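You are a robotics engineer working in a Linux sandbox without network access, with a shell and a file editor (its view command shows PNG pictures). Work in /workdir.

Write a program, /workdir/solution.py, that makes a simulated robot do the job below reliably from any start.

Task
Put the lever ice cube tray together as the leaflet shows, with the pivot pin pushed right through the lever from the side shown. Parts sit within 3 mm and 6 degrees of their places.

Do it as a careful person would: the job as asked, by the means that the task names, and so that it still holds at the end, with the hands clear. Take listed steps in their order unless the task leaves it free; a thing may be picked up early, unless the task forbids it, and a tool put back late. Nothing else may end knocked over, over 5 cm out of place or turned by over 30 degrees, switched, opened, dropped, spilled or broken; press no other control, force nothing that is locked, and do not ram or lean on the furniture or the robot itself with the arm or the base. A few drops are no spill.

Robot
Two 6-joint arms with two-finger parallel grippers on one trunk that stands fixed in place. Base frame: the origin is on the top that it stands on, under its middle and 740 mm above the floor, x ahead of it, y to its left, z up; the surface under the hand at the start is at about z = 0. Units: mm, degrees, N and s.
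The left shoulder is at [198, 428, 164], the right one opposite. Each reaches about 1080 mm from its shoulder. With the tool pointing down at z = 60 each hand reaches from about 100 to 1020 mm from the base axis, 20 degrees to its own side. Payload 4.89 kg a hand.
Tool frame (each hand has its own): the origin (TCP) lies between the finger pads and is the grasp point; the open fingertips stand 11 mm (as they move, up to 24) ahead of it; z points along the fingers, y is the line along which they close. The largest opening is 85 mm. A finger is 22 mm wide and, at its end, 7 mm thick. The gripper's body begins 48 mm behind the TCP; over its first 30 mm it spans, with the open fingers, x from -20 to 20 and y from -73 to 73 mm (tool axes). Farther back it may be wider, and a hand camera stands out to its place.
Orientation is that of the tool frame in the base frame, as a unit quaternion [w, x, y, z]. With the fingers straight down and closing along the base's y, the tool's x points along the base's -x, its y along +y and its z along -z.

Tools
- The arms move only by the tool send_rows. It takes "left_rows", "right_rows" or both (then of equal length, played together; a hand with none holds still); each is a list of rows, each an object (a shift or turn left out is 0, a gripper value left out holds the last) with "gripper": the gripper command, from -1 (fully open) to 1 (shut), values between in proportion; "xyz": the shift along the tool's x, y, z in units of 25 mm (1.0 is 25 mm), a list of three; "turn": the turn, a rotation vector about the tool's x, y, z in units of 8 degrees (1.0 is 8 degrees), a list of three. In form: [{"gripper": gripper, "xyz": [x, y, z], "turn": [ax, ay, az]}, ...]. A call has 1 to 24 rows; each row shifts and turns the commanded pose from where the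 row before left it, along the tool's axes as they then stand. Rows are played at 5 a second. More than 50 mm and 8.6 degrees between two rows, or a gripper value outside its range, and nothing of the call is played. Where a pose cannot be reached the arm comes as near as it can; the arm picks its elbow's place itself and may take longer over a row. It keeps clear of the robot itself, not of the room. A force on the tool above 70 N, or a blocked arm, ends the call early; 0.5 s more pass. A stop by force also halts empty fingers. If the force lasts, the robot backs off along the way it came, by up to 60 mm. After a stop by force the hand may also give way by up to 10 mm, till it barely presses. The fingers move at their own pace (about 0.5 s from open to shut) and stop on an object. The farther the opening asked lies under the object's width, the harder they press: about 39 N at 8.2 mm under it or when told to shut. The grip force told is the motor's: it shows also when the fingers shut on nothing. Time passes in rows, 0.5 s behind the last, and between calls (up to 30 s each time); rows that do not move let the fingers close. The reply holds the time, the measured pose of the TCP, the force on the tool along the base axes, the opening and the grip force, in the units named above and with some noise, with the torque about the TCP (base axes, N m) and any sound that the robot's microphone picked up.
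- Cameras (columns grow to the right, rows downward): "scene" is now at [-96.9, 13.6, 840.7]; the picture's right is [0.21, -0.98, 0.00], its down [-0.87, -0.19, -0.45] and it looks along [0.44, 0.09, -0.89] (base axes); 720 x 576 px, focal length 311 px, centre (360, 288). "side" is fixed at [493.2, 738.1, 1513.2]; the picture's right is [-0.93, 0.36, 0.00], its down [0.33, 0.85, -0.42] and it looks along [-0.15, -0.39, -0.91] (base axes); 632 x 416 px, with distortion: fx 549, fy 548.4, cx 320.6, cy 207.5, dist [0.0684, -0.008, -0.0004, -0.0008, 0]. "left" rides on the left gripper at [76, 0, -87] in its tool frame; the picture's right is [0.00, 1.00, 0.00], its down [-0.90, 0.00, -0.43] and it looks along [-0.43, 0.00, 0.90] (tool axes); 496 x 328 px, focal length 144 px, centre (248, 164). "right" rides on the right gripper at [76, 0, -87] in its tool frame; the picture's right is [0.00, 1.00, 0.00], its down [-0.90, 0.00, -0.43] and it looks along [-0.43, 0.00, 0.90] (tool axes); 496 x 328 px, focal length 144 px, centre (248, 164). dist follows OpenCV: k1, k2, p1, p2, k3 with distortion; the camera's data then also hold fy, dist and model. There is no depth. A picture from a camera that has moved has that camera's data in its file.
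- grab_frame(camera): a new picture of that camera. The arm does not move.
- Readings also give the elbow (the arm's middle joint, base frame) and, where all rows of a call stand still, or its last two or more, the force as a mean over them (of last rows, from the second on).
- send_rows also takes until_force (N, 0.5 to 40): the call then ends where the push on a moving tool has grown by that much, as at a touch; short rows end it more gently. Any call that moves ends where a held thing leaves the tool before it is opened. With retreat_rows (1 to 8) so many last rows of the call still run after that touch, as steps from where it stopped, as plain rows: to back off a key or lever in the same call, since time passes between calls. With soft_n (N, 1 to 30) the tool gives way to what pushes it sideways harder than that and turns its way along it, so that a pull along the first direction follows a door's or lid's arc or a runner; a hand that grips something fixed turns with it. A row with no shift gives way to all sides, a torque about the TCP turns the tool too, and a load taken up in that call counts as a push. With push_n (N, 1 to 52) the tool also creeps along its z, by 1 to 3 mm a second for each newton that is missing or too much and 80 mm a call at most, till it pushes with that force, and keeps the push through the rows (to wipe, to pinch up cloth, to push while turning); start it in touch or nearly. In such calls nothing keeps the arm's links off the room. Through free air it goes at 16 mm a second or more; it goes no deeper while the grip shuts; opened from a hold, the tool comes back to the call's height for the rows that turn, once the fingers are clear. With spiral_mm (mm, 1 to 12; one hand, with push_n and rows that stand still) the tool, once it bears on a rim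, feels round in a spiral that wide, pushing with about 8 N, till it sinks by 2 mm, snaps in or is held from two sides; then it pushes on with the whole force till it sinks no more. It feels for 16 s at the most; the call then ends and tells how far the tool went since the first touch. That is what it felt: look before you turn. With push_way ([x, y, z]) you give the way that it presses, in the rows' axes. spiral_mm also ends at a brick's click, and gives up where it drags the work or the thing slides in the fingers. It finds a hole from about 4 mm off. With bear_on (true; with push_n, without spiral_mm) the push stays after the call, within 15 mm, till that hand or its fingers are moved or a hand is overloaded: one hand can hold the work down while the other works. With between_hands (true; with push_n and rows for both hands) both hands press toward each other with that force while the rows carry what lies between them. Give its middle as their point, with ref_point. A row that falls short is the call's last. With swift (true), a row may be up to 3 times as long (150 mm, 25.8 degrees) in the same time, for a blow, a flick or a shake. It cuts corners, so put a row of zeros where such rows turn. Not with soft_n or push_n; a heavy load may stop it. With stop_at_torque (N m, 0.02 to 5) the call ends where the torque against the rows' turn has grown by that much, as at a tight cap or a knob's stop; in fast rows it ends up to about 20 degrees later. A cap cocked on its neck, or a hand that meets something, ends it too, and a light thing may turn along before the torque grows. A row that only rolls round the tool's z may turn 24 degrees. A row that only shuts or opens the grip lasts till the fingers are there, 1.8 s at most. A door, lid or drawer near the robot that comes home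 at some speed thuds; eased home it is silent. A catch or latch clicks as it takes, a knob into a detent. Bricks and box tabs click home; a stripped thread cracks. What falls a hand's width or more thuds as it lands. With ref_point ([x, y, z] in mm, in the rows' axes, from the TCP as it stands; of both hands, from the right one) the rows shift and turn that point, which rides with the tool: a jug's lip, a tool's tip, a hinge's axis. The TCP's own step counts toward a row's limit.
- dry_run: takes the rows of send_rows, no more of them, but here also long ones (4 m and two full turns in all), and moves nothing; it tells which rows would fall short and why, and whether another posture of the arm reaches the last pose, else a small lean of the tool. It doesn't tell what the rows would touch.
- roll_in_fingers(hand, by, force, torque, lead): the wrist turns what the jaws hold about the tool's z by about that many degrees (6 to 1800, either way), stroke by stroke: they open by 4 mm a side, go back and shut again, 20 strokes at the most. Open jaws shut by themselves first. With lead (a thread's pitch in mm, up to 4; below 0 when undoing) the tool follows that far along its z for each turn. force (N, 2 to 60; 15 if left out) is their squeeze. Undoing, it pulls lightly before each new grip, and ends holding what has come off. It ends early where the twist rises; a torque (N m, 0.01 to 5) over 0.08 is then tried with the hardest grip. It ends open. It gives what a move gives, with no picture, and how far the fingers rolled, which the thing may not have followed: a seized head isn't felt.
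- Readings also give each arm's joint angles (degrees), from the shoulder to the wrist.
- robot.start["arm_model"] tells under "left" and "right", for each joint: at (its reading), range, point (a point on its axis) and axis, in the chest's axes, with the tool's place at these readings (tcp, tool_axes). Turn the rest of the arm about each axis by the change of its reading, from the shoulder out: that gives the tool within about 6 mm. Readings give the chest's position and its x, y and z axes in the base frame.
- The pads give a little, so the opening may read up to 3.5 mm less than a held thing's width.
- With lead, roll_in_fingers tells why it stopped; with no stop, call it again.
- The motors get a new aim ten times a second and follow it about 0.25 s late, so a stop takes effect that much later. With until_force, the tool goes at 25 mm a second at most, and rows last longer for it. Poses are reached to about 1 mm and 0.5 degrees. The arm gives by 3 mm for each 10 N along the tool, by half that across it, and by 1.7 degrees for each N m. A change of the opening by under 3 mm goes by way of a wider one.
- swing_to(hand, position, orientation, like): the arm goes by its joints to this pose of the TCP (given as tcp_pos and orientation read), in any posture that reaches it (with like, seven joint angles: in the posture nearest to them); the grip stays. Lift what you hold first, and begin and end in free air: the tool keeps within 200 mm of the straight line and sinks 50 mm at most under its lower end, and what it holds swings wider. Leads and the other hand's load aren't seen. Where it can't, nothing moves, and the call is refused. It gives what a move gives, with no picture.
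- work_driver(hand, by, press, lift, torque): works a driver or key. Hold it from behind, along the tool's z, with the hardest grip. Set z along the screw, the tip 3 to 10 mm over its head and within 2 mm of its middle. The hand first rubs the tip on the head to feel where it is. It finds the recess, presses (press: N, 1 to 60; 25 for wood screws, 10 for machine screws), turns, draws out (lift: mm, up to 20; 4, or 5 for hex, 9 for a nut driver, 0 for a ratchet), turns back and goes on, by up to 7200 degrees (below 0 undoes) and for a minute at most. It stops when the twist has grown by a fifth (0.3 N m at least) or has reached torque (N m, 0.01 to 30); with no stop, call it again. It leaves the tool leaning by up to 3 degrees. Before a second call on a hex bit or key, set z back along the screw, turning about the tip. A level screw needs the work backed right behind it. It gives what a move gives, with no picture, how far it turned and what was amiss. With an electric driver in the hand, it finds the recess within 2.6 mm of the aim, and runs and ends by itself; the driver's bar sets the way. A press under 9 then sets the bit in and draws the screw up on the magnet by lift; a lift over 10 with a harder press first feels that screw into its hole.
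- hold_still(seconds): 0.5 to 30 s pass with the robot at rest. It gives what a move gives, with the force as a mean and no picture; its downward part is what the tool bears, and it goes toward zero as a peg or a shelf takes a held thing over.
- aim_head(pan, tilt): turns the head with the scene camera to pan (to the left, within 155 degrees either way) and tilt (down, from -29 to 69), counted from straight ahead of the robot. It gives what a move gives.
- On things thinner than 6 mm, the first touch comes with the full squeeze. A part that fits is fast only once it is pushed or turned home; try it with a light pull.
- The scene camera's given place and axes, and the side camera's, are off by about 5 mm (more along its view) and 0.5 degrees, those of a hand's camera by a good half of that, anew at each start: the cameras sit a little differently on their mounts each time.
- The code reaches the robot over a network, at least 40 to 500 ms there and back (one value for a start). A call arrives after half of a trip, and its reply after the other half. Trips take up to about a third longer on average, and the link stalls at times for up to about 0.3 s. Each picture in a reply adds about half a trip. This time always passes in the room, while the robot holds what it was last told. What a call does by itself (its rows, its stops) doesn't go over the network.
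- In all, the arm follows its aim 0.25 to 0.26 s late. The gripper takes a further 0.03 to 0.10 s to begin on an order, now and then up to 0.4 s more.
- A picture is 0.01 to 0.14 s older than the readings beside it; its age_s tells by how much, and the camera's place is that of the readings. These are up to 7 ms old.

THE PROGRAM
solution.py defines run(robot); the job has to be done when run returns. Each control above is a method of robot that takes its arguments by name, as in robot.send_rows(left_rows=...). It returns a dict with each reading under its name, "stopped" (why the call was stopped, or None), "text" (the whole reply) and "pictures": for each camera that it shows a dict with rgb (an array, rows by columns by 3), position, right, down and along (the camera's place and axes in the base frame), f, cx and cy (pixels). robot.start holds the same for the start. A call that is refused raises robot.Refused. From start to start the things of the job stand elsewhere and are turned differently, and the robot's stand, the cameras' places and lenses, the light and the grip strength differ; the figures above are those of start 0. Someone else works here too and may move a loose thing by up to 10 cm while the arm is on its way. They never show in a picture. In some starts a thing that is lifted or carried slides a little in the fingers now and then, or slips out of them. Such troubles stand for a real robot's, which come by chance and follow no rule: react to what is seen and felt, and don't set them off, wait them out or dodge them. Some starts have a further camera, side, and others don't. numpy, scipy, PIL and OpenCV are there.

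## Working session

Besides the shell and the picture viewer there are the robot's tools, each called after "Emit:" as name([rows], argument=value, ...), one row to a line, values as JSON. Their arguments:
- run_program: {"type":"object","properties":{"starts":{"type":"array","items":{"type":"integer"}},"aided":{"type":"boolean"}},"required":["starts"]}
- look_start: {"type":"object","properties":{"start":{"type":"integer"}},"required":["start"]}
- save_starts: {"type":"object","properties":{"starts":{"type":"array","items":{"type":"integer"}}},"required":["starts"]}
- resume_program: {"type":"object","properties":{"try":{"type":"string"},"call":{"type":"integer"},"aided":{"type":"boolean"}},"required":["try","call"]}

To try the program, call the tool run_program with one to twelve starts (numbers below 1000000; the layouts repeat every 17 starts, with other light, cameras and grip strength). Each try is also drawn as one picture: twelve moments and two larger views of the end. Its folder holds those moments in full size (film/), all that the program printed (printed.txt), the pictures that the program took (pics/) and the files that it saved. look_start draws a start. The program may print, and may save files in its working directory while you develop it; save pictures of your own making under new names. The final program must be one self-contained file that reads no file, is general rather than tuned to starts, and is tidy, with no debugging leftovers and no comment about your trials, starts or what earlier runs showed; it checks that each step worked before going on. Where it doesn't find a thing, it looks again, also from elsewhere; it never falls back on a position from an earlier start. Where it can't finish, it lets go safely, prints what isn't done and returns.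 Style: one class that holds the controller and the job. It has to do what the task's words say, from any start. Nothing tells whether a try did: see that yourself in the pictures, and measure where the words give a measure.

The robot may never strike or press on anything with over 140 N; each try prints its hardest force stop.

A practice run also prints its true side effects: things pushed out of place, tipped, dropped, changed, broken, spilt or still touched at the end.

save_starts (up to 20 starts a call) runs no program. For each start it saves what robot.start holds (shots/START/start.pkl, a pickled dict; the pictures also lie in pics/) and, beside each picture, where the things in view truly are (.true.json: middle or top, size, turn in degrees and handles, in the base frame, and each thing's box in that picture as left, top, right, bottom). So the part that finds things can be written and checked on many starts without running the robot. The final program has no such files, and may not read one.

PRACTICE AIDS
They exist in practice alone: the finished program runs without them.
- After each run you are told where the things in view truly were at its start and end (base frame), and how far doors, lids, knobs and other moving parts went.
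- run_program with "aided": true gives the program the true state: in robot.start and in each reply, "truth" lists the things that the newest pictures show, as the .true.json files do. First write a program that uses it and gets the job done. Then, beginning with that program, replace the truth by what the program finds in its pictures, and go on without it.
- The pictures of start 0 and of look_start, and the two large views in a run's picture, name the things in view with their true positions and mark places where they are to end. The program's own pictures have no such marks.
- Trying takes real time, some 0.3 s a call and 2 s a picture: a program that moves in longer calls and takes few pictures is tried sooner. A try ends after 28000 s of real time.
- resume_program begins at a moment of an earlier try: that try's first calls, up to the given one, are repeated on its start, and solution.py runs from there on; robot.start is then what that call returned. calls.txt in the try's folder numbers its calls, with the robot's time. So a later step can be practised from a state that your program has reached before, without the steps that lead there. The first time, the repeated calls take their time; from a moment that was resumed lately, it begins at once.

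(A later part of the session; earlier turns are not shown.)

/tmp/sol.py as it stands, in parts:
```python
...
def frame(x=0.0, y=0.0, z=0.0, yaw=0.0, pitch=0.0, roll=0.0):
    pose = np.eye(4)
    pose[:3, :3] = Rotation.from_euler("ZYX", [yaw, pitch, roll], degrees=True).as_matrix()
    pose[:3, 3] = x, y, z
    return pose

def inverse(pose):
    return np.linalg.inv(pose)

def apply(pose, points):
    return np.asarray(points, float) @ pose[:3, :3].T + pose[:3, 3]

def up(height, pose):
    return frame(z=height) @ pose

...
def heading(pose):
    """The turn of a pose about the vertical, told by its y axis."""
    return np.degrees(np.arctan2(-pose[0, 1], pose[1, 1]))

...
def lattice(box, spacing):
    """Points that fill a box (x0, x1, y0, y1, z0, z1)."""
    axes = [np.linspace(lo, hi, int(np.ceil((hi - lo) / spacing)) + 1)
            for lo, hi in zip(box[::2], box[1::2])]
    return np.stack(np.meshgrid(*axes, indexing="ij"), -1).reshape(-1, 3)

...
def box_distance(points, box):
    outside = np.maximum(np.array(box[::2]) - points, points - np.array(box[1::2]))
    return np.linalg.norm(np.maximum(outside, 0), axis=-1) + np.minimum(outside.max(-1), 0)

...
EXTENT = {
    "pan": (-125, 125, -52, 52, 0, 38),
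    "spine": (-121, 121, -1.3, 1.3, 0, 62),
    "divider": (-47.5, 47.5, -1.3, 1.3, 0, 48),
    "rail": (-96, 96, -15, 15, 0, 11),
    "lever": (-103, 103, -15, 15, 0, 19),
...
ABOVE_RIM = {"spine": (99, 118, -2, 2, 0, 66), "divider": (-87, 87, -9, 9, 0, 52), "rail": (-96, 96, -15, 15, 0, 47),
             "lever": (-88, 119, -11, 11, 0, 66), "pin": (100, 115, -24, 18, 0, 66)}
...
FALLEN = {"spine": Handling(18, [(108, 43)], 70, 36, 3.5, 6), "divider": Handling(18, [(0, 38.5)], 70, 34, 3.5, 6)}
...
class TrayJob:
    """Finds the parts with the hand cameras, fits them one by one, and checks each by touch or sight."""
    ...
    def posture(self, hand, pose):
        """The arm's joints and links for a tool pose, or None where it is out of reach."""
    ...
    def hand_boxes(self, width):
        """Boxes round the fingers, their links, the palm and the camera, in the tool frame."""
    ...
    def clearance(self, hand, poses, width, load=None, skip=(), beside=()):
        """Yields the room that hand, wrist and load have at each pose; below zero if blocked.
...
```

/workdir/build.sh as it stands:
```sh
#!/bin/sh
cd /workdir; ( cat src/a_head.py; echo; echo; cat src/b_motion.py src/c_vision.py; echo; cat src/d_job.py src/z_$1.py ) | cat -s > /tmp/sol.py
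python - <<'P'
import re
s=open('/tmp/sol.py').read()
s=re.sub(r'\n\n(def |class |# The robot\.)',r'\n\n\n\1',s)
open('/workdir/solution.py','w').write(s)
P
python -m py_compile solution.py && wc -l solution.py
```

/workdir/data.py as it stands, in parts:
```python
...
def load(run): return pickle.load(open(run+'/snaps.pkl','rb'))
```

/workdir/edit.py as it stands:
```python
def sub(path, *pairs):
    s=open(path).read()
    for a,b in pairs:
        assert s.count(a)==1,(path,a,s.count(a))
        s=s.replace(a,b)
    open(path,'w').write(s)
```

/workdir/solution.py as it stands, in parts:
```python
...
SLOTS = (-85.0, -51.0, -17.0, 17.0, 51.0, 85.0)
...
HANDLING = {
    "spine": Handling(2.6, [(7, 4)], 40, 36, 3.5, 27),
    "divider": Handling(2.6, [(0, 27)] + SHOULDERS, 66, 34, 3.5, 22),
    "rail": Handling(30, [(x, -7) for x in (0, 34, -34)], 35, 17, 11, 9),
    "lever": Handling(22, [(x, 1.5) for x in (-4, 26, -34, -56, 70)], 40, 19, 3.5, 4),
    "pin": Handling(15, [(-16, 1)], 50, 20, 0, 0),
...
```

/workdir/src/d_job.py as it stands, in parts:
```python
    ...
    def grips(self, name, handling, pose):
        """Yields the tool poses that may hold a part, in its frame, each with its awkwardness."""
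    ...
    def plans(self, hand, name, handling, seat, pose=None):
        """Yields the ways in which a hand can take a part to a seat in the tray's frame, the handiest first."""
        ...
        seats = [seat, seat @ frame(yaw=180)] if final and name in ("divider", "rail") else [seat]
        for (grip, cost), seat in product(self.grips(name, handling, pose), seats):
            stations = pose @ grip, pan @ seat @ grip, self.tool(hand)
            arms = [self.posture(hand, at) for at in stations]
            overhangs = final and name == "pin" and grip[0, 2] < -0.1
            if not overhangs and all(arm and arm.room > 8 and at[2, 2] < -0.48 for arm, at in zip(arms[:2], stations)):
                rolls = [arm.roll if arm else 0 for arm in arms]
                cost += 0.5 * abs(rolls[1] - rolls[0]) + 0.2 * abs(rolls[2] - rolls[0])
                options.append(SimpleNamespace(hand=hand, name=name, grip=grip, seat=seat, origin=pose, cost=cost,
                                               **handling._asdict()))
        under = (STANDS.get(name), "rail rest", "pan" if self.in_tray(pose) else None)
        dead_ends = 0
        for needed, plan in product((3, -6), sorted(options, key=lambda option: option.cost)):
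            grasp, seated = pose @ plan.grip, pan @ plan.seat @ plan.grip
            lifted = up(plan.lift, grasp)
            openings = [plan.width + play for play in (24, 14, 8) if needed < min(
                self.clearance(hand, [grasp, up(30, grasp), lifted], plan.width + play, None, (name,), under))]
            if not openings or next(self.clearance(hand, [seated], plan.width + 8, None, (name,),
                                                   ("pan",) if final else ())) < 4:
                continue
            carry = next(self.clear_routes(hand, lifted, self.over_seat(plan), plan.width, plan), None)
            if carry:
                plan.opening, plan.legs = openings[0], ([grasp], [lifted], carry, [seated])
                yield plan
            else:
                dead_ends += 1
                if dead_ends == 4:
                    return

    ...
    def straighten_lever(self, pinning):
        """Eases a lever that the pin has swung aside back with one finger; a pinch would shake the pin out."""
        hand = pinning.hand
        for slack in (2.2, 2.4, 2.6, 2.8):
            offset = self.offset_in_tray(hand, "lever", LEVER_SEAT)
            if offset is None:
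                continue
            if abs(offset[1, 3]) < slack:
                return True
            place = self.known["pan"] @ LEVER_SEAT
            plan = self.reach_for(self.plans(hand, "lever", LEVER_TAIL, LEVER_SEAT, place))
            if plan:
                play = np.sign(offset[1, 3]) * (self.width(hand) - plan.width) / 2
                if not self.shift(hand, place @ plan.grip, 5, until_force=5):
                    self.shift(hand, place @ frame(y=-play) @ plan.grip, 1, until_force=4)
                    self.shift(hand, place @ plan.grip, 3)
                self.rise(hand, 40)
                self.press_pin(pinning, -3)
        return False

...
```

```bash
cd /workdir && ./build.sh debug && cat > t_161.py <<'P'
import pickle, numpy as np, solution as S
from scipy.spatial.transform import Rotation
np.set_printoptions(precision=1,suppress=True,linewidth=200)
log=pickle.load(open('runs/034_start161/log.pkl','rb')); snaps=pickle.load(open('runs/034_start161/snaps.pkl','rb'))
def tool(r,h):
    w,x,y,z=r[h+'_orientation']; P=S.frame(*r[h+'_tcp_pos']); P[:3,:3]=Rotation.from_quat([x,y,z,w]).as_matrix(); return P
known=snaps[34]['known']
print({k:(v[:3,3],round(S.heading(v))) for k,v in known.items()})
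J=S.TrayJob.__new__(S.TrayJob)
for e in log:
    r=e['reply']
    if 'pick' in e['tag'] and 430<r['t']<620:
        T=tool(r,'left'); print(round(r['t']),e['tag'],T[:3,3],'z',T[:3,2]*10,'x',T[:3,0]*10,r['left_ft_force'],r['left_torque'],(r['stopped'] or '')[:60])
        if r['stopped']:
            for b in J.hand_boxes(42):
                pts=S.apply(T,S.lattice(b,4))
                loc=S.apply(S.inverse(known['pan']),pts)
                d=S.box_distance(loc,S.EXTENT['pan']); i=d.argmin()
                if d[i]<15: print('     ',np.round(b),round(d[i],1),loc[i],S.lattice(b,4)[i])
P
python3 t_161.py
```

```text
1599 solution.py
{'leaflet': (array([582.7, -85. ,   0. ]), -173), 'pan': (array([264.3, -47.5,   0. ]), -94), 'spine stand': (array([ 488.2, -332.5,    0. ]), -112), 'divider stand': (array([413. , 296.4,   0. ]), 70), 'rail': (array([ 382.4, -250.6,   12. ]), 95), 'lever': (array([ 225.7, -289.5,    0. ]), 18), 'pin': (array([390.4, -72.7,   0. ]), 28), 'rail rest': (array([ 382.4, -250.6,    0. ]), 95), 'divider': (array([428. , 290.9,  14. ]), 70)}
444 take/pick [369.   85.4  30.3] z [ 1.8  6.9 -7.1] x [-1.8 -6.8 -7.1] [-0.4, 1.1, 0.9] [-0.02, 0.01, -0.03] stopped in row 13 (left hand): the force on the tool changed
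      [ -38   38  -45   45 -150  -62] 9.4 [-76.7  49.2  47.4] [ 38.   33.3 -62. ]
      [-20  20 -25  25 -62 -47] 15.0 [-98.1  61.6  49.5] [ 20.  25. -47.]
      [  55   95  -17   17 -115  -72] 0.4 [-5.4 52.4 36. ] [  95.    17.  -103.3]
      [-11.  11.  21.  35. -16.  14.] 5.7 [-127.9   56.9   33.9] [ 11.   35.  -15.8]
      [-19.  19.  23.  48. -34. -16.] -4.7 [-119.1   45.7   33.3] [ 19.   44.4 -23. ]
      [-19.  19.  12.  60. -50. -34.] 2.9 [-110.7   48.7   40.9] [ 19.   40.  -33.8]
      [-19.  19.  12.  62. -90. -50.] 14.2 [-98.7  51.5  52.2] [ 19.   35.1 -49.8]
445 take/pick [369.7  85.8  31.8] z [ 1.8  6.9 -7.1] x [-1.8 -6.8 -7.1] [-0.2, 0.7, 4.9] [-0.07, 0.16, -0.03] 
447 take/pick [369.9  85.8  31.8] z [ 1.8  6.8 -7.1] x [-1.8 -6.8 -7.1] [0.9, 0.2, -0.8] [0.02, 0.01, 0.02] 
449 take/pick [368.6  86.6  80.2] z [ 1.8  6.8 -7.1] x [-1.8 -6.8 -7.1] [0.0, 0.2, -0.8] [0.02, 0.0, 0.01] 
471 take/pick [369.6  88.6  30.6] z [ 1.8  6.8 -7.1] x [-1.8 -6.8 -7.1] [0.5, 0.0, -0.3] [0.02, 0.02, -0.04] stopped in row 13 (left hand): the force on the tool changed
      [ -38   38  -45   45 -150  -62] 9.9 [-80.1  49.5  47.9] [ 38.   33.3 -62. ]
      [  55   95  -17   17 -115  -72] 0.5 [-8.7 52.5 36.9] [  95.    17.  -103.3]
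      [-11.  11.  21.  35. -16.  14.] 8.2 [-131.2   57.3   34.2] [ 11.   35.  -15.8]
      [-19.  19.  23.  48. -34. -16.] -2.6 [-122.4   46.    33.7] [ 19.   44.4 -23. ]
      [-19.  19.  12.  60. -50. -34.] 3.3 [-114.1   49.    41.3] [ 19.   40.  -33.8]
      [-19.  19.  12.  62. -90. -50.] 14.7 [-102.1   51.8   52.7] [ 19.   35.1 -49.8]
472 take/pick [369.5  88.4  30.4] z [ 1.8  6.9 -7. ] x [-1.8 -6.8 -7.1] [0.1, 0.0, -0.3] [-0.01, 0.0, 0.01] 
474 take/pick [368.6  88.6  30.5] z [ 1.8  6.9 -7. ] x [-1.8 -6.8 -7.1] [0.4, 0.3, -0.7] [0.0, -0.01, 0.0] 
476 take/pick [369.5  88.2  84. ] z [ 1.8  6.9 -7. ] x [-1.8 -6.8 -7.1] [-0.1, 0.2, 0.0] [0.0, -0.02, 0.0] 
500 take/pick [370.1  86.6  30.5] z [ 1.8  6.8 -7.1] x [-1.7 -6.9 -7. ] [-0.7, 0.4, 1.1] [0.01, 0.1, 0.0] stopped in row 13 (left hand): the force on the tool changed
      [ -38   38  -45   45 -150  -62] 9.5 [-79.6  39.2  47.5] [ 38.  45. -62.]
      [  55   95  -17   17 -115  -72] 2.7 [-3.6 54.2 39.5] [  95.    17.  -107.2]
      [-11.  11.  21.  35. -16.  14.] 7.2 [-128.8   58.1   33.8] [ 11.   35.  -15.8]
      [-19.  19.  23.  48. -34. -16.] -4.8 [-119.9   46.9   33.2] [ 19.   44.4 -23. ]
      [-19.  19.  12.  60. -50. -34.] 2.8 [-115.1   30.2   40.8] [ 19.   60.  -33.8]
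      [-19.  19.  12.  62. -90. -50.] 14.2 [-104.3   26.2   52.2] [ 19.   62.  -49.8]
501 take/pick [370.   87.1  30.2] z [ 1.7  6.8 -7.1] x [-1.7 -6.9 -7. ] [0.5, -0.9, 0.0] [0.01, 0.0, 0.01] 
502 take/pick [370.   87.1  30.1] z [ 1.7  6.8 -7.1] x [-1.7 -6.9 -7. ] [-0.8, 0.0, -0.8] [-0.01, -0.04, -0.02] 
504 take/pick [368.3  87.4  83.2] z [ 1.7  6.8 -7.1] x [-1.7 -6.9 -7. ] [-0.6, 0.2, 0.3] [0.01, -0.01, -0.01] 
529 take/pick [368.4  87.8  28.9] z [ 1.8  6.9 -7. ] x [-1.8 -6.8 -7.1] [1.0, 0.3, 0.3] [-0.06, 0.05, 0.0] stopped in row 13 (left hand): the force on the tool changed
      [ -38   38  -45   45 -150  -62] 7.6 [-78.2  52.3  45.6] [ 38.   29.3 -62. ]
      [-20  20 -25  25 -62 -47] 13.2 [-100.3   60.9   47.8] [ 20.  25. -47.]
      [  55   95  -17   17 -115  -72] -0.8 [-5.  51.2 36.7] [  95.    17.  -107.2]
      [-11.  11.  21.  35. -16.  14.] 6.7 [-130.2   56.2   32.3] [ 11.   35.  -15.8]
      [-19.  19.  23.  48. -34. -16.] -3.8 [-118.2   48.    34.2] [ 19.   40.9 -26.6]
      [-19.  19.  12.  60. -50. -34.] 1.3 [-112.3   51.9   39.3] [ 19.   36.  -33.8]
      [-19.  19.  12.  62. -90. -50.] 12.5 [-100.9   50.7   50.5] [ 19.   35.1 -49.8]
531 take/pick [368.1  87.8  29.2] z [ 1.8  6.8 -7.1] x [-1.8 -6.8 -7.1] [-0.7, -0.3, 0.6] [-0.03, 0.01, -0.02] 
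532 take/pick [368.1  87.8  29.2] z [ 1.8  6.9 -7. ] x [-1.8 -6.8 -7.1] [0.5, 0.3, 0.0] [0.02, -0.04, -0.02] 
534 take/pick [368.2  87.9  83.4] z [ 1.8  6.8 -7.1] x [-1.8 -6.8 -7.1] [-0.2, 0.1, 0.5] [0.02, -0.04, 0.01] 
556 take/pick [368.8  87.7  28. ] z [ 1.8  6.8 -7.1] x [-1.8 -6.8 -7.1] [-0.4, 0.8, -0.4] [-0.03, 0.02, 0.05] stopped in row 13 (left hand): the force on the tool changed
      [ -38   38  -45   45 -150  -62] 7.0 [-79.2  48.5  45. ] [ 38.   33.3 -62. ]
      [-20  20 -25  25 -62 -47] 12.8 [-100.5   61.    47.1] [ 20.  25. -47.]
      [  55   95  -17   17 -115  -72] -1.1 [-5.2 50.9 36.6] [  95.    17.  -107.2]
      [-11.  11.  21.  35. -16.  14.] 7.0 [-130.3   56.5   31.5] [ 11.   35.  -15.8]
      [-19.  19.  23.  48. -34. -16.] -4.5 [-119.1   44.8   33.5] [ 19.   44.4 -26.6]
      [-19.  19.  12.  60. -50. -34.] 0.5 [-112.5   52.1   38.5] [ 19.   36.  -33.8]
      [-19.  19.  12.  62. -90. -50.] 11.8 [-101.2   50.9   49.8] [ 19.   35.1 -49.8]
557 take/pick [368.7  87.7  28.1] z [ 1.8  6.8 -7.1] x [-1.8 -6.8 -7.1] [-0.6, -0.5, 0.3] [0.02, 0.0, 0.0] 
558 take/pick [368.7  87.7  28.1] z [ 1.8  6.8 -7.1] x [-1.8 -6.8 -7.1] [0.4, 0.2, -0.1] [-0.01, 0.0, -0.01] 
560 take/pick [367.9  87.6  82.3] z [ 1.8  6.8 -7.1] x [-1.8 -6.8 -7.1] [-0.3, 0.8, -0.3] [0.01, 0.0, 0.02] 
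582 take/pick [367.1  87.4  27.8] z [ 1.8  6.8 -7.1] x [-1.8 -6.8 -7.1] [-0.2, -0.4, -0.3] [-0.03, 0.0, -0.01] stopped in row 13 (left hand): the force on the tool changed
      [ -38   38  -45   45 -150  -62] 6.8 [-77.9  50.9  44.8] [ 38.   29.3 -62. ]
      [-20  20 -25  25 -62 -47] 11.6 [-100.    59.5   46.9] [ 20.  25. -47.]
      [  55   95  -17   17 -115  -72] -1.7 [-7.3 50.3 33.6] [  95.    17.  -103.3]
      [-11.  11.  21.  35. -16.  14.] 5.6 [-129.8   54.9   31.2] [ 11.   35.  -15.8]
      [-19.  19.  23.  48. -34. -16.] -4.8 [-117.8   46.7   33.2] [ 19.   40.9 -26.6]
      [-19.  19.  12.  60. -50. -34.] 0.3 [-111.9   50.5   38.3] [ 19.   36.  -33.8]
      [-19.  19.  12.  62. -90. -50.] 11.6 [-100.6   49.4   49.6] [ 19.   35.1 -49.8]
583 take/pick [367.4  87.4  28. ] z [ 1.8  6.9 -7.1] x [-1.8 -6.8 -7.1] [0.3, -0.3, 0.2] [-0.01, 0.01, -0.01] 
585 take/pick [367.4  87.3  28. ] z [ 1.8  6.9 -7.1] x [-1.8 -6.8 -7.1] [0.7, 0.1, -0.1] [0.03, 0.01, 0.01] 
587 take/pick [368.2  87.3  82.3] z [ 1.8  6.9 -7.1] x [-1.8 -6.8 -7.1] [-0.1, -0.5, 0.3] [-0.01, 0.02, -0.01] 
612 take/pick [368.7  88.6  25.2] z [ 1.8  6.8 -7.1] x [-1.8 -6.9 -7.1] [0.2, 0.0, -0.4] [-0.02, -0.02, 0.0] stopped in row 13 (left hand): the force on the tool changed
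      [ -38   38  -45   45 -150  -62] 4.0 [-82.  37.  42.] [ 38.  45. -62.]
      [-20  20 -25  25 -62 -47] 10.9 [-101.3   61.    44.2] [ 20.  25. -47.]
      [  55   95  -17   17 -115  -72] -1.2 [-3.1 50.8 36.6] [  95.    17.  -111.1]
      [-11.  11.  21.  35. -16.  14.] 7.5 [-131.1   56.4   28.5] [ 11.   35.  -15.8]
      [-19.  19.  23.  48. -34. -16.] -5.3 [-119.7   44.7   30.4] [ 19.   44.4 -26.6]
      [-19.  19.  12.  60. -50. -34.] -2.6 [-117.6   28.4   35.4] [ 19.   60.  -33.8]
      [-19.  19.  12.  62. -90. -50.] 8.7 [-106.8   24.3   46.7] [ 19.   62.  -49.8]
614 take/pick [368.7  88.5  25.3] z [ 1.8  6.8 -7.1] x [-1.8 -6.8 -7.1] [0.9, -0.7, 1.0] [0.01, -0.01, -0.04] 
616 take/pick [367.6  88.4  96.1] z [ 1.8  6.9 -7.1] x [-1.8 -6.8 -7.1] [-0.4, -0.2, -0.5] [-0.04, 0.0, -0.04] 
```

```bash
cd /workdir && cat > t_161b.py <<'P'
import pickle, numpy as np, solution as S, glob
from types import SimpleNamespace as NS
np.set_printoptions(precision=1,suppress=True,linewidth=200)
log=pickle.load(open('runs/034_start161/log.pkl','rb')); snaps=pickle.load(open('runs/034_start161/snaps.pkl','rb'))
st=pickle.load(open('shots/8/start.pkl','rb')) if glob.glob('shots/8/start.pkl') else None
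J=S.TrayJob(NS(start=st))
J.known=dict(snaps[35]['known']); J.known.pop('fallen divider',None)
print({k:(v[:3,3],round(S.heading(v))) for k,v in J.known.items()})
J.contents['divider stand'].clear(); J.contents['pan']={S.ABOVE_RIM['spine'],S.ABOVE_RIM['divider']}
pose=J.known['divider']; print(pose)
h=S.FALLEN['divider']
for hand in S.HANDS:
  for grip,cost in J.grips('divider',h,pose):
    g=pose@grip; a=J.posture(hand,g)
    print(hand,cost,g[:3,2]*10,g[:3,0]*10,a and round(a.room),[round(min(J.clearance(hand,[g,S.up(30,g),S.up(70,g)],18+p,None,('divider',),('divider stand','rail rest',None))),1) for p in (24,14,8)])
P
python3 t_161b.py
```

```text
{'leaflet': (array([582.7, -85. ,   0. ]), -173), 'pan': (array([264.3, -47.5,   0. ]), -94), 'spine stand': (array([ 488.2, -332.5,    0. ]), -112), 'divider stand': (array([413. , 296.4,   0. ]), 70), 'rail': (array([ 382.4, -250.6,   12. ]), 95), 'lever': (array([ 225.7, -289.5,    0. ]), 18), 'pin': (array([390.4, -72.7,   0. ]), 28), 'rail rest': (array([ 382.4, -250.6,    0. ]), 95), 'divider': (array([380.8, 133. ,   1.3]), 165)}
[[ -1.   -0.   -0.3 380.8]
 [  0.3  -0.   -1.  133. ]
 [  0.   -1.    0.    1.3]
 [  0.    0.    0.    1. ]]
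left 0 [ 1.8  6.8 -7.1] [-1.8 -6.8 -7.1] 82 [np.float64(-2.7), np.float64(-3.5), np.float64(-3.8)]
left 0 [ 1.8  6.8 -7.1] [1.8 6.8 7.1] 254 [np.float64(-2.7), np.float64(-3.5), np.float64(-3.8)]
left 56 [ 2.   7.6 -6.2] [-1.6 -6.  -7.9] 70 [np.float64(-8.7), np.float64(-9.3), np.float64(-9.6)]
left 56 [ 2.   7.6 -6.2] [1.6 6.  7.9] 266 [np.float64(-8.7), np.float64(-9.3), np.float64(-9.6)]
left 56 [ 1.6  6.  -7.9] [-2.  -7.6 -6.2] 93 [np.float64(2.7), np.float64(1.8), np.float64(1.5)]
left 56 [ 1.6  6.  -7.9] [2.  7.6 6.2] 243 [np.float64(2.7), np.float64(1.8), np.float64(1.5)]
left 120 [ 2.2  8.4 -5. ] [-1.3 -4.8 -8.7] 55 [np.float64(-24.7), np.float64(-24.7), np.float64(-24.7)]
left 120 [ 2.2  8.4 -5. ] [1.3 4.8 8.7] 281 [np.float64(-16.3), np.float64(-16.5), np.float64(-16.7)]
left 520 [-0.9 -3.3 -9.4] [-2.4 -9.1  3.4] 149 [np.float64(16.3), np.float64(17.8), np.float64(19.3)]
left 520 [-0.9 -3.3 -9.4] [ 2.4  9.1 -3.4] 149 [np.float64(16.3), np.float64(17.8), np.float64(19.3)]
left 640 [-1.5 -5.5 -8.2] [-2.1 -7.9  5.7] 124 [np.float64(18.9), np.float64(21.4), np.float64(23.1)]
left 640 [-1.5 -5.5 -8.2] [ 2.1  7.9 -5.7] 124 [np.float64(13.5), np.float64(13.5), np.float64(13.5)]
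right 0 [ 1.8  6.8 -7.1] [-1.8 -6.8 -7.1] 177 [np.float64(-2.7), np.float64(-3.5), np.float64(-3.8)]
right 0 [ 1.8  6.8 -7.1] [1.8 6.8 7.1] 52 [np.float64(-2.7), np.float64(-3.5), np.float64(-3.8)]
right 56 [ 2.   7.6 -6.2] [-1.6 -6.  -7.9] 166 [np.float64(-21.0), np.float64(-21.0), np.float64(-21.0)]
right 56 [ 2.   7.6 -6.2] [1.6 6.  7.9] 48 [np.float64(-21.0), np.float64(-21.0), np.float64(-21.0)]
right 56 [ 1.6  6.  -7.9] [-2.  -7.6 -6.2] 195 [np.float64(2.7), np.float64(1.8), np.float64(1.5)]
right 56 [ 1.6  6.  -7.9] [2.  7.6 6.2] 53 [np.float64(2.7), np.float64(1.8), np.float64(1.5)]
right 120 [ 2.2  8.4 -5. ] [-1.3 -4.8 -8.7] 165 [np.float64(-60.2), np.float64(-60.2), np.float64(-60.2)]
right 120 [ 2.2  8.4 -5. ] [1.3 4.8 8.7] 42 [np.float64(-60.2), np.float64(-60.2), np.float64(-60.2)]
right 520 [-0.9 -3.3 -9.4] [-2.4 -9.1  3.4] 221 [np.float64(16.3), np.float64(17.8), np.float64(19.3)]
right 520 [-0.9 -3.3 -9.4] [ 2.4  9.1 -3.4] 37 [np.float64(16.3), np.float64(17.8), np.float64(19.3)]
right 640 [-1.5 -5.5 -8.2] [-2.1 -7.9  5.7] 150 [np.float64(18.9), np.float64(21.4), np.float64(23.1)]
right 640 [-1.5 -5.5 -8.2] [ 2.1  7.9 -5.7] 28 [np.float64(13.5), np.float64(13.5), np.float64(13.5)]
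```

```bash
cd /workdir && cp solution.py /tmp/sol_old.py && python3 - <<'P'
from edit import sub
sub('src/d_job.py',
('''                options.append(SimpleNamespace(hand=hand, name=name, grip=grip, seat=seat, origin=pose, cost=cost,
                                               **handling._asdict()))
''','''                options.append(SimpleNamespace(hand=hand, name=name, grip=grip, seat=seat, origin=pose, cost=cost,
                                               legs=None, **handling._asdict()))
'''),
('''        for needed, plan in product((3, -6), sorted(options, key=lambda option: option.cost)):
            grasp, seated''','''        for needed, plan in product((3, 0, -6), sorted(options, key=lambda option: option.cost)):
            if plan.legs:
                continue
            grasp, seated'''),
('''            if carry:
                plan.opening, plan.legs = openings[0], ([grasp], [lifted], carry, [seated])
                yield plan
''','''            plan.opening, plan.legs = openings[0], ([grasp], [lifted], carry, [seated])
            if carry:
                yield plan
'''))
P
./build.sh debug; cp /tmp/sol_old.py sol_old.py; cat > t_tier.py <<'P'
import pickle, numpy as np, solution as S, sol_old as O, glob, sys
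from types import SimpleNamespace as NS
from scipy.spatial.transform import Rotation
from multiprocessing import Pool
np.set_printoptions(precision=1,suppress=True,linewidth=200)
def one(d):
    out=[]
    snaps=pickle.load(open(d+'/snaps.pkl','rb')); k=int(d.split('start')[1])
    f=f'shots/{k%17}/start.pkl'; st=pickle.load(open(f,'rb'))
    seen=set()
    for i,s in enumerate(snaps):
        if not s['load'] or s['load'][0] in seen and s['load'][0]!='divider': continue
        name=s['load'][0]; prev=snaps[i-1]
        if prev['load']: continue
        n=sum(1 for x in out if x[0]==name); seen.add(name)
        res=[]
        for M in (O,S):
            J=M.TrayJob(NS(start=st)); J.known=dict(s['known']); h=s['hand']
            T=prev['tool']; q=Rotation.from_matrix(T[:3,:3]).as_quat()
            J.state[h+'_tcp_pos']=T[:3,3]; J.state[h+'_orientation']=[q[3],*q[:3]]
            order=['spine','divider','rail','lever','pin']
            J.contents['pan']={M.ABOVE_RIM[x] for x in order[:order.index(name)]}
            if name!='spine': J.tray_height=66
            seat={'spine':M.frame(z=4),'divider':M.frame(M.SLOTS[min(n,5)],0,4,-90),'rail':M.RAIL_SEAT,'lever':M.LEVER_SEAT,'pin':M.PIN_SEAT}[name]
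            hd=M.BESIDE_POST if name=='divider' and n>=5 else M.HANDLING[name]
            p=next(J.plans(h,name,hd,seat),None)
            res.append(p and (p.grip[:3,3].round(1).tolist(),p.grip[:3,0].round(2).tolist(),p.opening))
        out.append((name,res))
    return d,[(n,r) for n,r in out if r[0]!=r[1]],len(out)
with Pool(4) as P:
    for r in P.imap(one,sorted(glob.glob('runs/03[34]_start*'))): print(r,flush=True)
P
ls shots | tr '\n' ' '; nproc; timeout 550 python3 t_tier.py
```

```text
1601 solution.py
0 1 10 11 12 13 14 15 16 2 3 4 5 6 7 8 9 2
('runs/033_start133', [], 10)
('runs/033_start136', [], 10)
('runs/033_start144', [], 10)
('runs/033_start147', [], 10)
('runs/033_start148', [], 10)
('runs/033_start149', [], 10)
('runs/033_start150', [], 10)
('runs/033_start151', [], 10)
('runs/033_start152', [], 10)
('runs/033_start153', [], 10)
('runs/033_start154', [], 10)
('runs/033_start55', [], 10)
('runs/034_start155', [], 10)
('runs/034_start156', [], 10)
('runs/034_start157', [], 10)
('runs/034_start158', [], 10)
('runs/034_start159', [], 10)
('runs/034_start160', [], 10)
('runs/034_start161', [('divider', [([0.0, -23.5, 47.7], [-0.0, 0.71, 0.71], 42), ([0.0, -24.4, 44.7], [-0.0, 0.62, 0.79], 42)])], 10)
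('runs/034_start162', [], 10)
('runs/034_start163', [], 10)
('runs/034_start164', [], 10)
('runs/034_start165', [], 10)
('runs/034_start166', [], 10)
```

```bash
cd /workdir && awk 'length>120' src/{a_head,b_motion,c_vision,d_job}.py; ./build.sh debug; grep -l "reach_for.*lever.*-56\|reach_for.*lever.*-34" runs/03[34]_start*/log.txt; for d in runs/03[34]_start*; do echo $d $(grep "offset_in_tray lever" $d/log.txt | sed 's/.*array(\(\[[^]]*\]\)).*/\1/' | tr '\n' ' '); done
```

```text
1601 solution.py
runs/033_start133/log.txt
runs/033_start144/log.txt
runs/033_start147/log.txt
runs/033_start150/log.txt
runs/033_start153/log.txt
runs/033_start55/log.txt
runs/034_start157/log.txt
runs/034_start159/log.txt
runs/034_start160/log.txt
runs/034_start163/log.txt
runs/033_start133 [-1.2, -1.9] [-0.1, -2.3] [-0.1, -0.7]
runs/033_start136 [-0.1, -1.8] [ 1.2, -0.1]
runs/033_start144 [-0.3, -1. ] [ 0.5, -1.7] [-0.4, -0.2]
runs/033_start147 [1.8, 0.6] [0.8, 1.7] [1.4, 0.5]
runs/033_start148 [3.8, 0.8] [-0.7, -1.2] [ 0.8, -0.9]
runs/033_start149 [0.8, 0.4] [1.1, 0.2]
runs/033_start150 [ 3.3, -1.3] [-0.9, -1.8] [ 0.4, -2. ] [ 0.7, -0.7]
runs/033_start151 [ 0.8, -0.6] [ 1.1, -0.2]
runs/033_start152 [ 0.5, -0.3] [ 0.1, -0.1]
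runs/033_start153 [ 0.7, -0.4] [ 0.7, -1.9] [ 0.5, -0.5]
runs/033_start154 [ 1.2, -0.8] [0.2, 0.4]
runs/033_start55 [ 1.7, -1.1] [1.2, 0.9]
runs/034_start155 [1.8, 0.3] [0.8, 0.3]
runs/034_start156 [2.8, 0.5] [0.9, 1.2]
runs/034_start157 [-0.3, -0.3] [0.9, 0.2]
runs/034_start158 [ 0.3, -0.5] [0.2, 0.5]
runs/034_start159 [2.4, 0.7] [-1.4, -1.2] [ 0.5, -1.7] [-0.1, -0.4]
runs/034_start160 [-0.7, 1.9] [0.7, 1.3] [0.5, 0.1]
runs/034_start161 [-0.7, -0.2] [ 1.5, -0.1]
runs/034_start162 [ 1.3, -0.4] [ 0.9, -0.5]
runs/034_start163 [3.2, 1.7] [1.6, 0.6] [0.9, 1.4] [1.2, 0.3]
runs/034_start164 [9.5, 1.4] [-6.7, 0.7] [1.6, 1.3] [1. , 0.8]
runs/034_start165 [-1.4, -0.6] [0.5, 0.1]
runs/034_start166 [-0.3, -1. ] [-0.3, 0.1]
```

```bash
cd /workdir && sed -i 's/for slack in (2.2, 2.4, 2.6, 2.8)/for slack in (1.2, 2.4, 2.6, 2.8)/' solution.py && grep -n "for slack in" solution.py
```

```text
1326:        for slack in (1.2, 2.4, 2.6, 2.8):
```

Emit:
run_program(starts=[133,150,144,161,153,147], aided=true)

```text
start 133: the program ran to its end; ended at 634 s after 407 calls; force stops 0; side effects: none; picture: runs/035_start133/film.png
truly, at the start (base frame, mm): ice cube pan middle [251.0, 18.0, 19.0], turned -98.0 degrees; slotted spine middle [332.0, -325.0, 36.0], turned -102.0 degrees; divider middle [266.0, 460.0, 29.0], turned -62.0 degrees; divider middle [285.0, 423.0, 29.0], turned -62.0 degrees; divider middle [304.0, 386.0, 29.0], turned -62.0 degrees; divider middle [324.0, 348.0, 29.0], turned -62.0 degrees; divider middle [343.0, 311.0, 29.0], turned -62.0 degrees; divider middle [363.0, 274.0, 29.0], turned -62.0 degrees; link rail middle [235.0, -284.0, 18.0], turned -96.0 degrees; lever middle [47.0, -212.0, 10.0], turned 32.0 degrees;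 pivot pin middle [391.0, 19.0, 7.0], turned -102.0 degrees; leaflet middle [587.0, 122.0, 133.0], turned -76.0 degrees; divider stand middle [314.0, 367.0, 9.0], turned -62.0 degrees
truly, at the end (base frame, mm): ice cube pan middle [254.0, 18.0, 19.0], turned -98.0 degrees; slotted spine middle [255.0, 18.0, 35.0], turned -98.0 degrees; divider middle [243.0, -66.0, 28.0], turned -98.0 degrees; divider middle [247.0, -32.0, 28.0], turned -97.0 degrees; divider middle [252.0, 1.0, 28.0], turned -98.0 degrees; divider middle [256.0, 35.0, 28.0], turned -98.0 degrees; divider middle [261.0, 69.0, 28.0], turned -98.0 degrees; divider middle [265.0, 102.0, 28.0], turned -97.0 degrees; link rail middle [254.0, 18.0, 42.0], turned -98.0 degrees; lever middle [252.0, 3.0, 57.0], turned -96.0 degrees; pivot pin middle [238.0, -88.0, 58.0], turned -97.0 degrees
['The tray is assembled.\n']

start 150: the program ran to its end; ended at 669 s after 371 calls; force stops 0; side effects: none; picture: runs/035_start150/film.png
truly, at the start (base frame, mm): ice cube pan middle [251.0, 18.0, 19.0], turned -98.0 degrees; slotted spine middle [332.0, -325.0, 36.0], turned -102.0 degrees; divider middle [266.0, 460.0, 29.0], turned -62.0 degrees; divider middle [285.0, 423.0, 29.0], turned -62.0 degrees; divider middle [304.0, 386.0, 29.0], turned -62.0 degrees; divider middle [324.0, 348.0, 29.0], turned -62.0 degrees; divider middle [343.0, 311.0, 29.0], turned -62.0 degrees; divider middle [363.0, 274.0, 29.0], turned -62.0 degrees; link rail middle [235.0, -284.0, 18.0], turned -96.0 degrees; lever middle [47.0, -212.0, 10.0], turned 32.0 degrees; pivot pin middle [391.0, 19.0, 7.0], turned -102.0 degrees; leaflet middle [587.0, 122.0, 133.0], turned -76.0 degrees
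truly, at the end (base frame, mm): ice cube pan middle [251.0, 15.0, 19.0], turned -98.0 degrees; slotted spine middle [252.0, 15.0, 35.0], turned -98.0 degrees; divider middle [239.0, -69.0, 28.0], turned -98.0 degrees; divider middle [244.0, -35.0, 28.0], turned -98.0 degrees; divider middle [249.0, -1.0, 28.0], turned -98.0 degrees; divider middle [254.0, 32.0, 28.0], turned -98.0 degrees; divider middle [259.0, 66.0, 28.0], turned -98.0 degrees; divider middle [264.0, 100.0, 28.0], turned -98.0 degrees; link rail middle [252.0, 15.0, 42.0], turned -98.0 degrees; lever middle [249.0, 0.0, 57.0], turned -97.0 degrees; pivot pin middle [232.0, -91.0, 58.0], turned -99.0 degrees
['The tray is assembled.\n']

start 144: the program ran to its end; ended at 632 s after 368 calls; force stops 0; side effects: none; picture: runs/035_start144/film.png
truly, at the start (base frame, mm): ice cube pan middle [267.0, -46.0, 19.0], turned -93.0 degrees; slotted spine middle [489.0, -332.0, 36.0], turned -113.0 degrees; divider middle [449.0, 394.0, 29.0], turned -110.0 degrees; divider middle [435.0, 355.0, 29.0], turned -110.0 degrees; divider middle [421.0, 315.0, 29.0], turned -110.0 degrees; divider middle [407.0, 276.0, 29.0], turned -110.0 degrees; divider middle [392.0, 236.0, 29.0], turned -110.0 degrees; divider middle [378.0, 197.0, 29.0], turned -110.0 degrees; link rail middle [381.0, -249.0, 18.0], turned -85.0 degrees; lever middle [226.0, -288.0, 10.0], turned 18.0 degrees; pivot pin middle [394.0, -71.0, 7.0], turned -66.0 degrees; leaflet middle [682.0, -76.0, 133.0], turned -82.0 degrees; divider stand middle [414.0, 296.0, 9.0], turned -110.0 degrees; rail rest middle [381.0, -249.0, 6.0], turned -85.0 degrees; spine stand middle [489.0, -332.0, 8.0], turned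 -113.0 degrees
truly, at the end (base frame, mm): ice cube pan middle [265.0, -46.0, 19.0], turned -93.0 degrees; slotted spine middle [265.0, -47.0, 35.0], turned -93.0 degrees; divider middle [261.0, -131.0, 28.0], turned -93.0 degrees; divider middle [262.0, -98.0, 28.0], turned -93.0 degrees; divider middle [264.0, -63.0, 28.0], turned -93.0 degrees; divider middle [266.0, -29.0, 28.0], turned -93.0 degrees; divider middle [268.0, 4.0, 28.0], turned -93.0 degrees; divider middle [269.0, 38.0, 28.0], turned -93.0 degrees; link rail middle [265.0, -46.0, 42.0], turned -93.0 degrees; lever middle [264.0, -63.0, 57.0], turned -92.0 degrees; pivot pin middle [255.0, -154.0, 58.0], turned -93.0 degrees
['The tray is assembled.\n']

start 161: the program ran to its end; ended at 749 s after 434 calls; force stops 0; side effects: none; picture: runs/035_start161/film.png
truly, at the start (base frame, mm): ice cube pan middle [267.0, -46.0, 19.0], turned -93.0 degrees; slotted spine middle [488.0, -332.0, 36.0], turned -113.0 degrees; divider middle [449.0, 394.0, 29.0], turned -110.0 degrees; divider middle [435.0, 355.0, 29.0], turned -110.0 degrees; divider middle [421.0, 315.0, 29.0], turned -110.0 degrees; divider middle [407.0, 276.0, 29.0], turned -110.0 degrees; divider middle [393.0, 236.0, 29.0], turned -110.0 degrees; divider middle [379.0, 196.0, 29.0], turned -110.0 degrees; link rail middle [381.0, -249.0, 18.0], turned -85.0 degrees; lever middle [226.0, -288.0, 10.0], turned 18.0 degrees; pivot pin middle [394.0, -71.0, 7.0], turned -66.0 degrees; leaflet middle [682.0, -76.0, 133.0], turned -82.0 degrees; spine stand middle [488.0, -332.0, 8.0], turned -113.0 degrees; rail rest middle [381.0, -249.0, 6.0], turned -85.0 degrees; divider stand middle [414.0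, 295.0, 9.0], turned -110.0 degrees
truly, at the end (base frame, mm): ice cube pan middle [264.0, -47.0, 19.0], turned -93.0 degrees; slotted spine middle [264.0, -47.0, 35.0], turned -93.0 degrees; divider middle [259.0, -132.0, 28.0], turned -93.0 degrees; divider middle [261.0, -99.0, 28.0], turned -92.0 degrees; divider middle [263.0, -64.0, 28.0], turned -93.0 degrees; divider middle [264.0, -30.0, 28.0], turned -93.0 degrees; divider middle [266.0, 4.0, 28.0], turned -93.0 degrees; divider middle [267.0, 38.0, 28.0], turned -93.0 degrees; link rail middle [264.0, -47.0, 42.0], turned -92.0 degrees; lever middle [263.0, -63.0, 57.0], turned -92.0 degrees; pivot pin middle [254.0, -155.0, 58.0], turned -93.0 degrees
['The tray is assembled.\n']

start 153: the program ran to its end; ended at 659 s after 355 calls; force stops 0; side effects: none; picture: runs/035_start153/film.png
truly, at the start (base frame, mm): ice cube pan middle [280.0, 109.0, 19.0], turned 66.0 degrees; slotted spine middle [504.0, -207.0, 36.0], turned -117.0 degrees; divider middle [311.0, 530.0, 29.0], turned -59.0 degrees; divider middle [332.0, 494.0, 29.0], turned -59.0 degrees; divider middle [354.0, 458.0, 29.0], turned -59.0 degrees; divider middle [375.0, 422.0, 29.0], turned -59.0 degrees; divider middle [397.0, 386.0, 29.0], turned -59.0 degrees; divider middle [418.0, 350.0, 29.0], turned -59.0 degrees; link rail middle [282.0, -216.0, 18.0], turned -97.0 degrees; lever middle [143.0, -196.0, 10.0], turned 136.0 degrees; pivot pin middle [444.0, -24.0, 7.0], turned -107.0 degrees; leaflet middle [603.0, 229.0, 133.0], turned -93.0 degrees; spine stand middle [504.0, -207.0, 8.0], turned -117.0 degrees; rail rest middle [282.0, -216.0, 6.0], turned -97.0 degrees
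truly, at the end (base frame, mm): ice cube pan middle [279.0, 105.0, 19.0], turned 66.0 degrees; slotted spine middle [280.0, 104.0, 35.0], turned -114.0 degrees; divider middle [245.0, 27.0, 28.0], turned -114.0 degrees; divider middle [259.0, 58.0, 28.0], turned -114.0 degrees; divider middle [272.0, 89.0, 28.0], turned -114.0 degrees; divider middle [286.0, 120.0, 28.0], turned -114.0 degrees; divider middle [300.0, 151.0, 28.0], turned -114.0 degrees; divider middle [314.0, 182.0, 28.0], turned -114.0 degrees; link rail middle [280.0, 105.0, 42.0], turned -114.0 degrees; lever middle [273.0, 89.0, 57.0], turned -113.0 degrees; pivot pin middle [232.0, 6.0, 58.0], turned -114.0 degrees
['The tray is assembled.\n']

start 147: the program ran to its end; ended at 768 s after 518 calls; force stops 0; side effects: none; picture: runs/035_start147/film.png
truly, at the start (base frame, mm): ice cube pan middle [196.0, -126.0, 19.0], turned -72.0 degrees; slotted spine middle [486.0, -424.0, 36.0], turned -94.0 degrees; divider middle [452.0, 298.0, 29.0], turned -119.0 degrees; divider middle [432.0, 261.0, 29.0], turned -119.0 degrees; divider middle [412.0, 225.0, 29.0], turned -119.0 degrees; divider middle [391.0, 188.0, 29.0], turned -119.0 degrees; divider middle [371.0, 151.0, 29.0], turned -119.0 degrees; divider middle [351.0, 114.0, 29.0], turned -119.0 degrees; link rail middle [384.0, -354.0, 18.0], turned -101.0 degrees; lever middle [260.0, -394.0, 10.0], turned -74.0 degrees; pivot pin middle [457.0, -126.0, 7.0], turned -89.0 degrees; leaflet middle [670.0, -233.0, 133.0], turned -103.0 degrees; spine stand middle [486.0, -424.0, 8.0], turned -94.0 degrees; divider stand middle [402.0, 206.0, 9.0], turned -119.0 degrees; rail rest middle [384.0, -354.0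, 6.0], turned -101.0 degrees
truly, at the end (base frame, mm): ice cube pan middle [192.0, -127.0, 19.0], turned -72.0 degrees; slotted spine middle [192.0, -127.0, 35.0], turned 108.0 degrees; divider middle [166.0, -46.0, 28.0], turned 108.0 degrees; divider middle [176.0, -78.0, 28.0], turned 108.0 degrees; divider middle [187.0, -111.0, 28.0], turned 108.0 degrees; divider middle [198.0, -143.0, 28.0], turned 108.0 degrees; divider middle [208.0, -176.0, 28.0], turned -72.0 degrees; divider middle [219.0, -208.0, 28.0], turned -72.0 degrees; link rail middle [191.0, -127.0, 42.0], turned -72.0 degrees; lever middle [187.0, -112.0, 57.0], turned 108.0 degrees; pivot pin middle [161.0, -24.0, 58.0], turned 107.0 degrees
['The tray is assembled.\n']
```

```bash
cd /workdir; for d in runs/035_start*; do echo == $d; grep -E "STOP|pick .* False|lay_aside|locate_fallen|put_back" $d/log.txt | cut -c1-170; sed -n '/push_in pin/,$p' $d/log.txt | grep -E "offset_in|END|reach_for|push_in" | cut -c1-260; done
```

```text
== runs/035_start133
 621  push_in pin True off [-1.3  0.1  0.9] F [ 1.1  1.7 -2.7] w 14.9
 625   offset_in_tray lever (array([ 0.1, -0.5]), np.float64(1.4))
 627   offset_in_tray pin (array([2. , 0.5]), np.float64(0.9))
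 629   offset_in_tray pin (array([1.1, 0.3]), np.float64(0.1))
 634  END [('spine', [-0.1, 1.0, 16.0], 0, 2), ('rail', [0.0, 0.0, 23.0], 0, 0), ('lever', [15.1, 0.1, 38.0], 2, 0), ('pin', [107.2, -1.5, 39.0], 1, 95)]
== runs/035_start144
 467   pick right rail False grip [ 0.8  0.  17.7] x [-1.  0. -0.] w 54.3
 614  push_in pin True off [-0.1 -0.2  0.9] F [ 0.4  0.3 -4.7] w 14.7
 619   offset_in_tray lever (array([ 0.4, -0.5]), np.float64(1.1))
 622   offset_in_tray pin (array([-0.8, -0.3]), np.float64(-0.4))
 625   offset_in_tray pin (array([ 0.3, -0.2]), np.float64(-0.8))
 631  END [('spine', [1.0, 0.0, 16.0], 0, 1), ('rail', [0.0, 0.0, 23.0], 0, 0), ('lever', [17.0, -0.2, 38.0], 1, 0), ('pin', [108.4, -4.9, 39.0], 0, 95)]
== runs/035_start147
 608  put_back lever None
 624   pick right lever False grip [ 4.2  0.  27.8] x [-0.9  0.   0.3] w 46.3
 711  push_in pin True off [0.4 1.  0.1] F [ 0.8 -0.8  1.1] w 14.7
 715   offset_in_tray lever (array([0.6, 1. ]), np.float64(0.0))
 718   offset_in_tray pin (array([-1.1,  1.1]), np.float64(-0.9))
 728   offset_in_tray pin (array([-0.2,  0.5]), np.float64(-2.6))
 747   offset_in_tray pin (array([0.7, 0.5]), np.float64(0.1))
 760   offset_in_tray pin (array([-0.1,  0.4]), np.float64(-1.9))
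 767  END [('spine', [0.0, 0.0, 16.0], 0, 1), ('rail', [0.3, 1.0, 23.0], 0, 0), ('lever', [15.8, 0.2, 38.0], 0, 0), ('pin', [107.5, -1.8, 39.0], -1, 96)]
== runs/035_start150
 651  push_in pin True off [-1.1  0.5  1.3] F [ 2.2 -0.  -4.7] w 14.7
 656   offset_in_tray lever (array([-0.2, -0.9]), np.float64(1.5))
 659   offset_in_tray pin (array([-1. ,  0.2]), np.float64(0.2))
 662   offset_in_tray pin (array([ 0.7, -0.3]), np.float64(-1.3))
 668  END [('spine', [-0.1, 1.0, 16.0], 0, 2), ('rail', [-0.1, 1.0, 23.0], 0, 0), ('lever', [15.1, 0.2, 38.0], 1, 0), ('pin', [107.6, -3.5, 39.0], -1, 95)]
== runs/035_start153
 639  push_in pin True off [-0.8 -0.9  0.8] F [-0.1  1.6 -0.6] w 14.6
 644   offset_in_tray lever (array([ 0.6, -0.2]), np.float64(0.9))
 647   offset_in_tray pin (array([ 0. , -0.8]), np.float64(-0.7))
 650   offset_in_tray pin (array([ 0.6, -1.7]), np.float64(0.6))
 658  END [('spine', [0.5, 1.3, 16.0], 0, 1), ('rail', [-0.4, 0.9, 23.0], 0, 0), ('lever', [17.1, 1.1, 38.0], 1, 0), ('pin', [109.6, -2.1, 39.0], 0, 95)]
== runs/035_start161
 421       STOP lower_in/approach/locate/inspect/go stopped in row 8 (left hand): the held thing left the tool; the commanded pose is now the measured one None
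 442    locate_fallen divider True [494.8 370.1  15.9] x [-9.7  0.6  2.3] z [-0.8 -9.9 -0.7] [([493.0, 346.0, 13.0], 161.0, 94)]
 468    locate_fallen divider True [494.6 369.8  16.4] x [-9.7  0.6  2.3] z [-0.8 -9.9 -0.8] [([493.0, 346.0, 13.0], 161.0, 94)]
 496     locate_fallen divider True [494.4 370.   15.9] x [-9.7  0.6  2.3] z [-0.8 -9.9 -0.7] [([493.0, 346.0, 13.0], 161.0, 94)]
 525    put_back divider None
 525   lay_aside left divider True [540.  300.    1.3]
 536    locate_fallen divider True [540.4 300.9   1.3] x [-10.    0.7   0. ] z [ -0.7 -10.    0. ] [([539.0, 277.0, 1.0], -113.0, 90)]
 730  push_in pin True off [ 0.6 -0.1  1. ] F [ 1.4 -1.2 -4.2] w 14.7
 736   offset_in_tray lever (array([0.7, 0.2]), np.float64(0.9))
 739   offset_in_tray pin (array([-1. , -0.5]), np.float64(-0.5))
 742   offset_in_tray pin (array([ 0.8, -0.6]), np.float64(-1.0))
 749  END [('spine', [0.0, 0.0, 16.0], 0, 2), ('rail', [0.0, 0.0, 23.0], 1, 0), ('lever', [16.0, -0.3, 38.0], 1, 0), ('pin', [108.3, -5.5, 39.0], 0, 95)]
```

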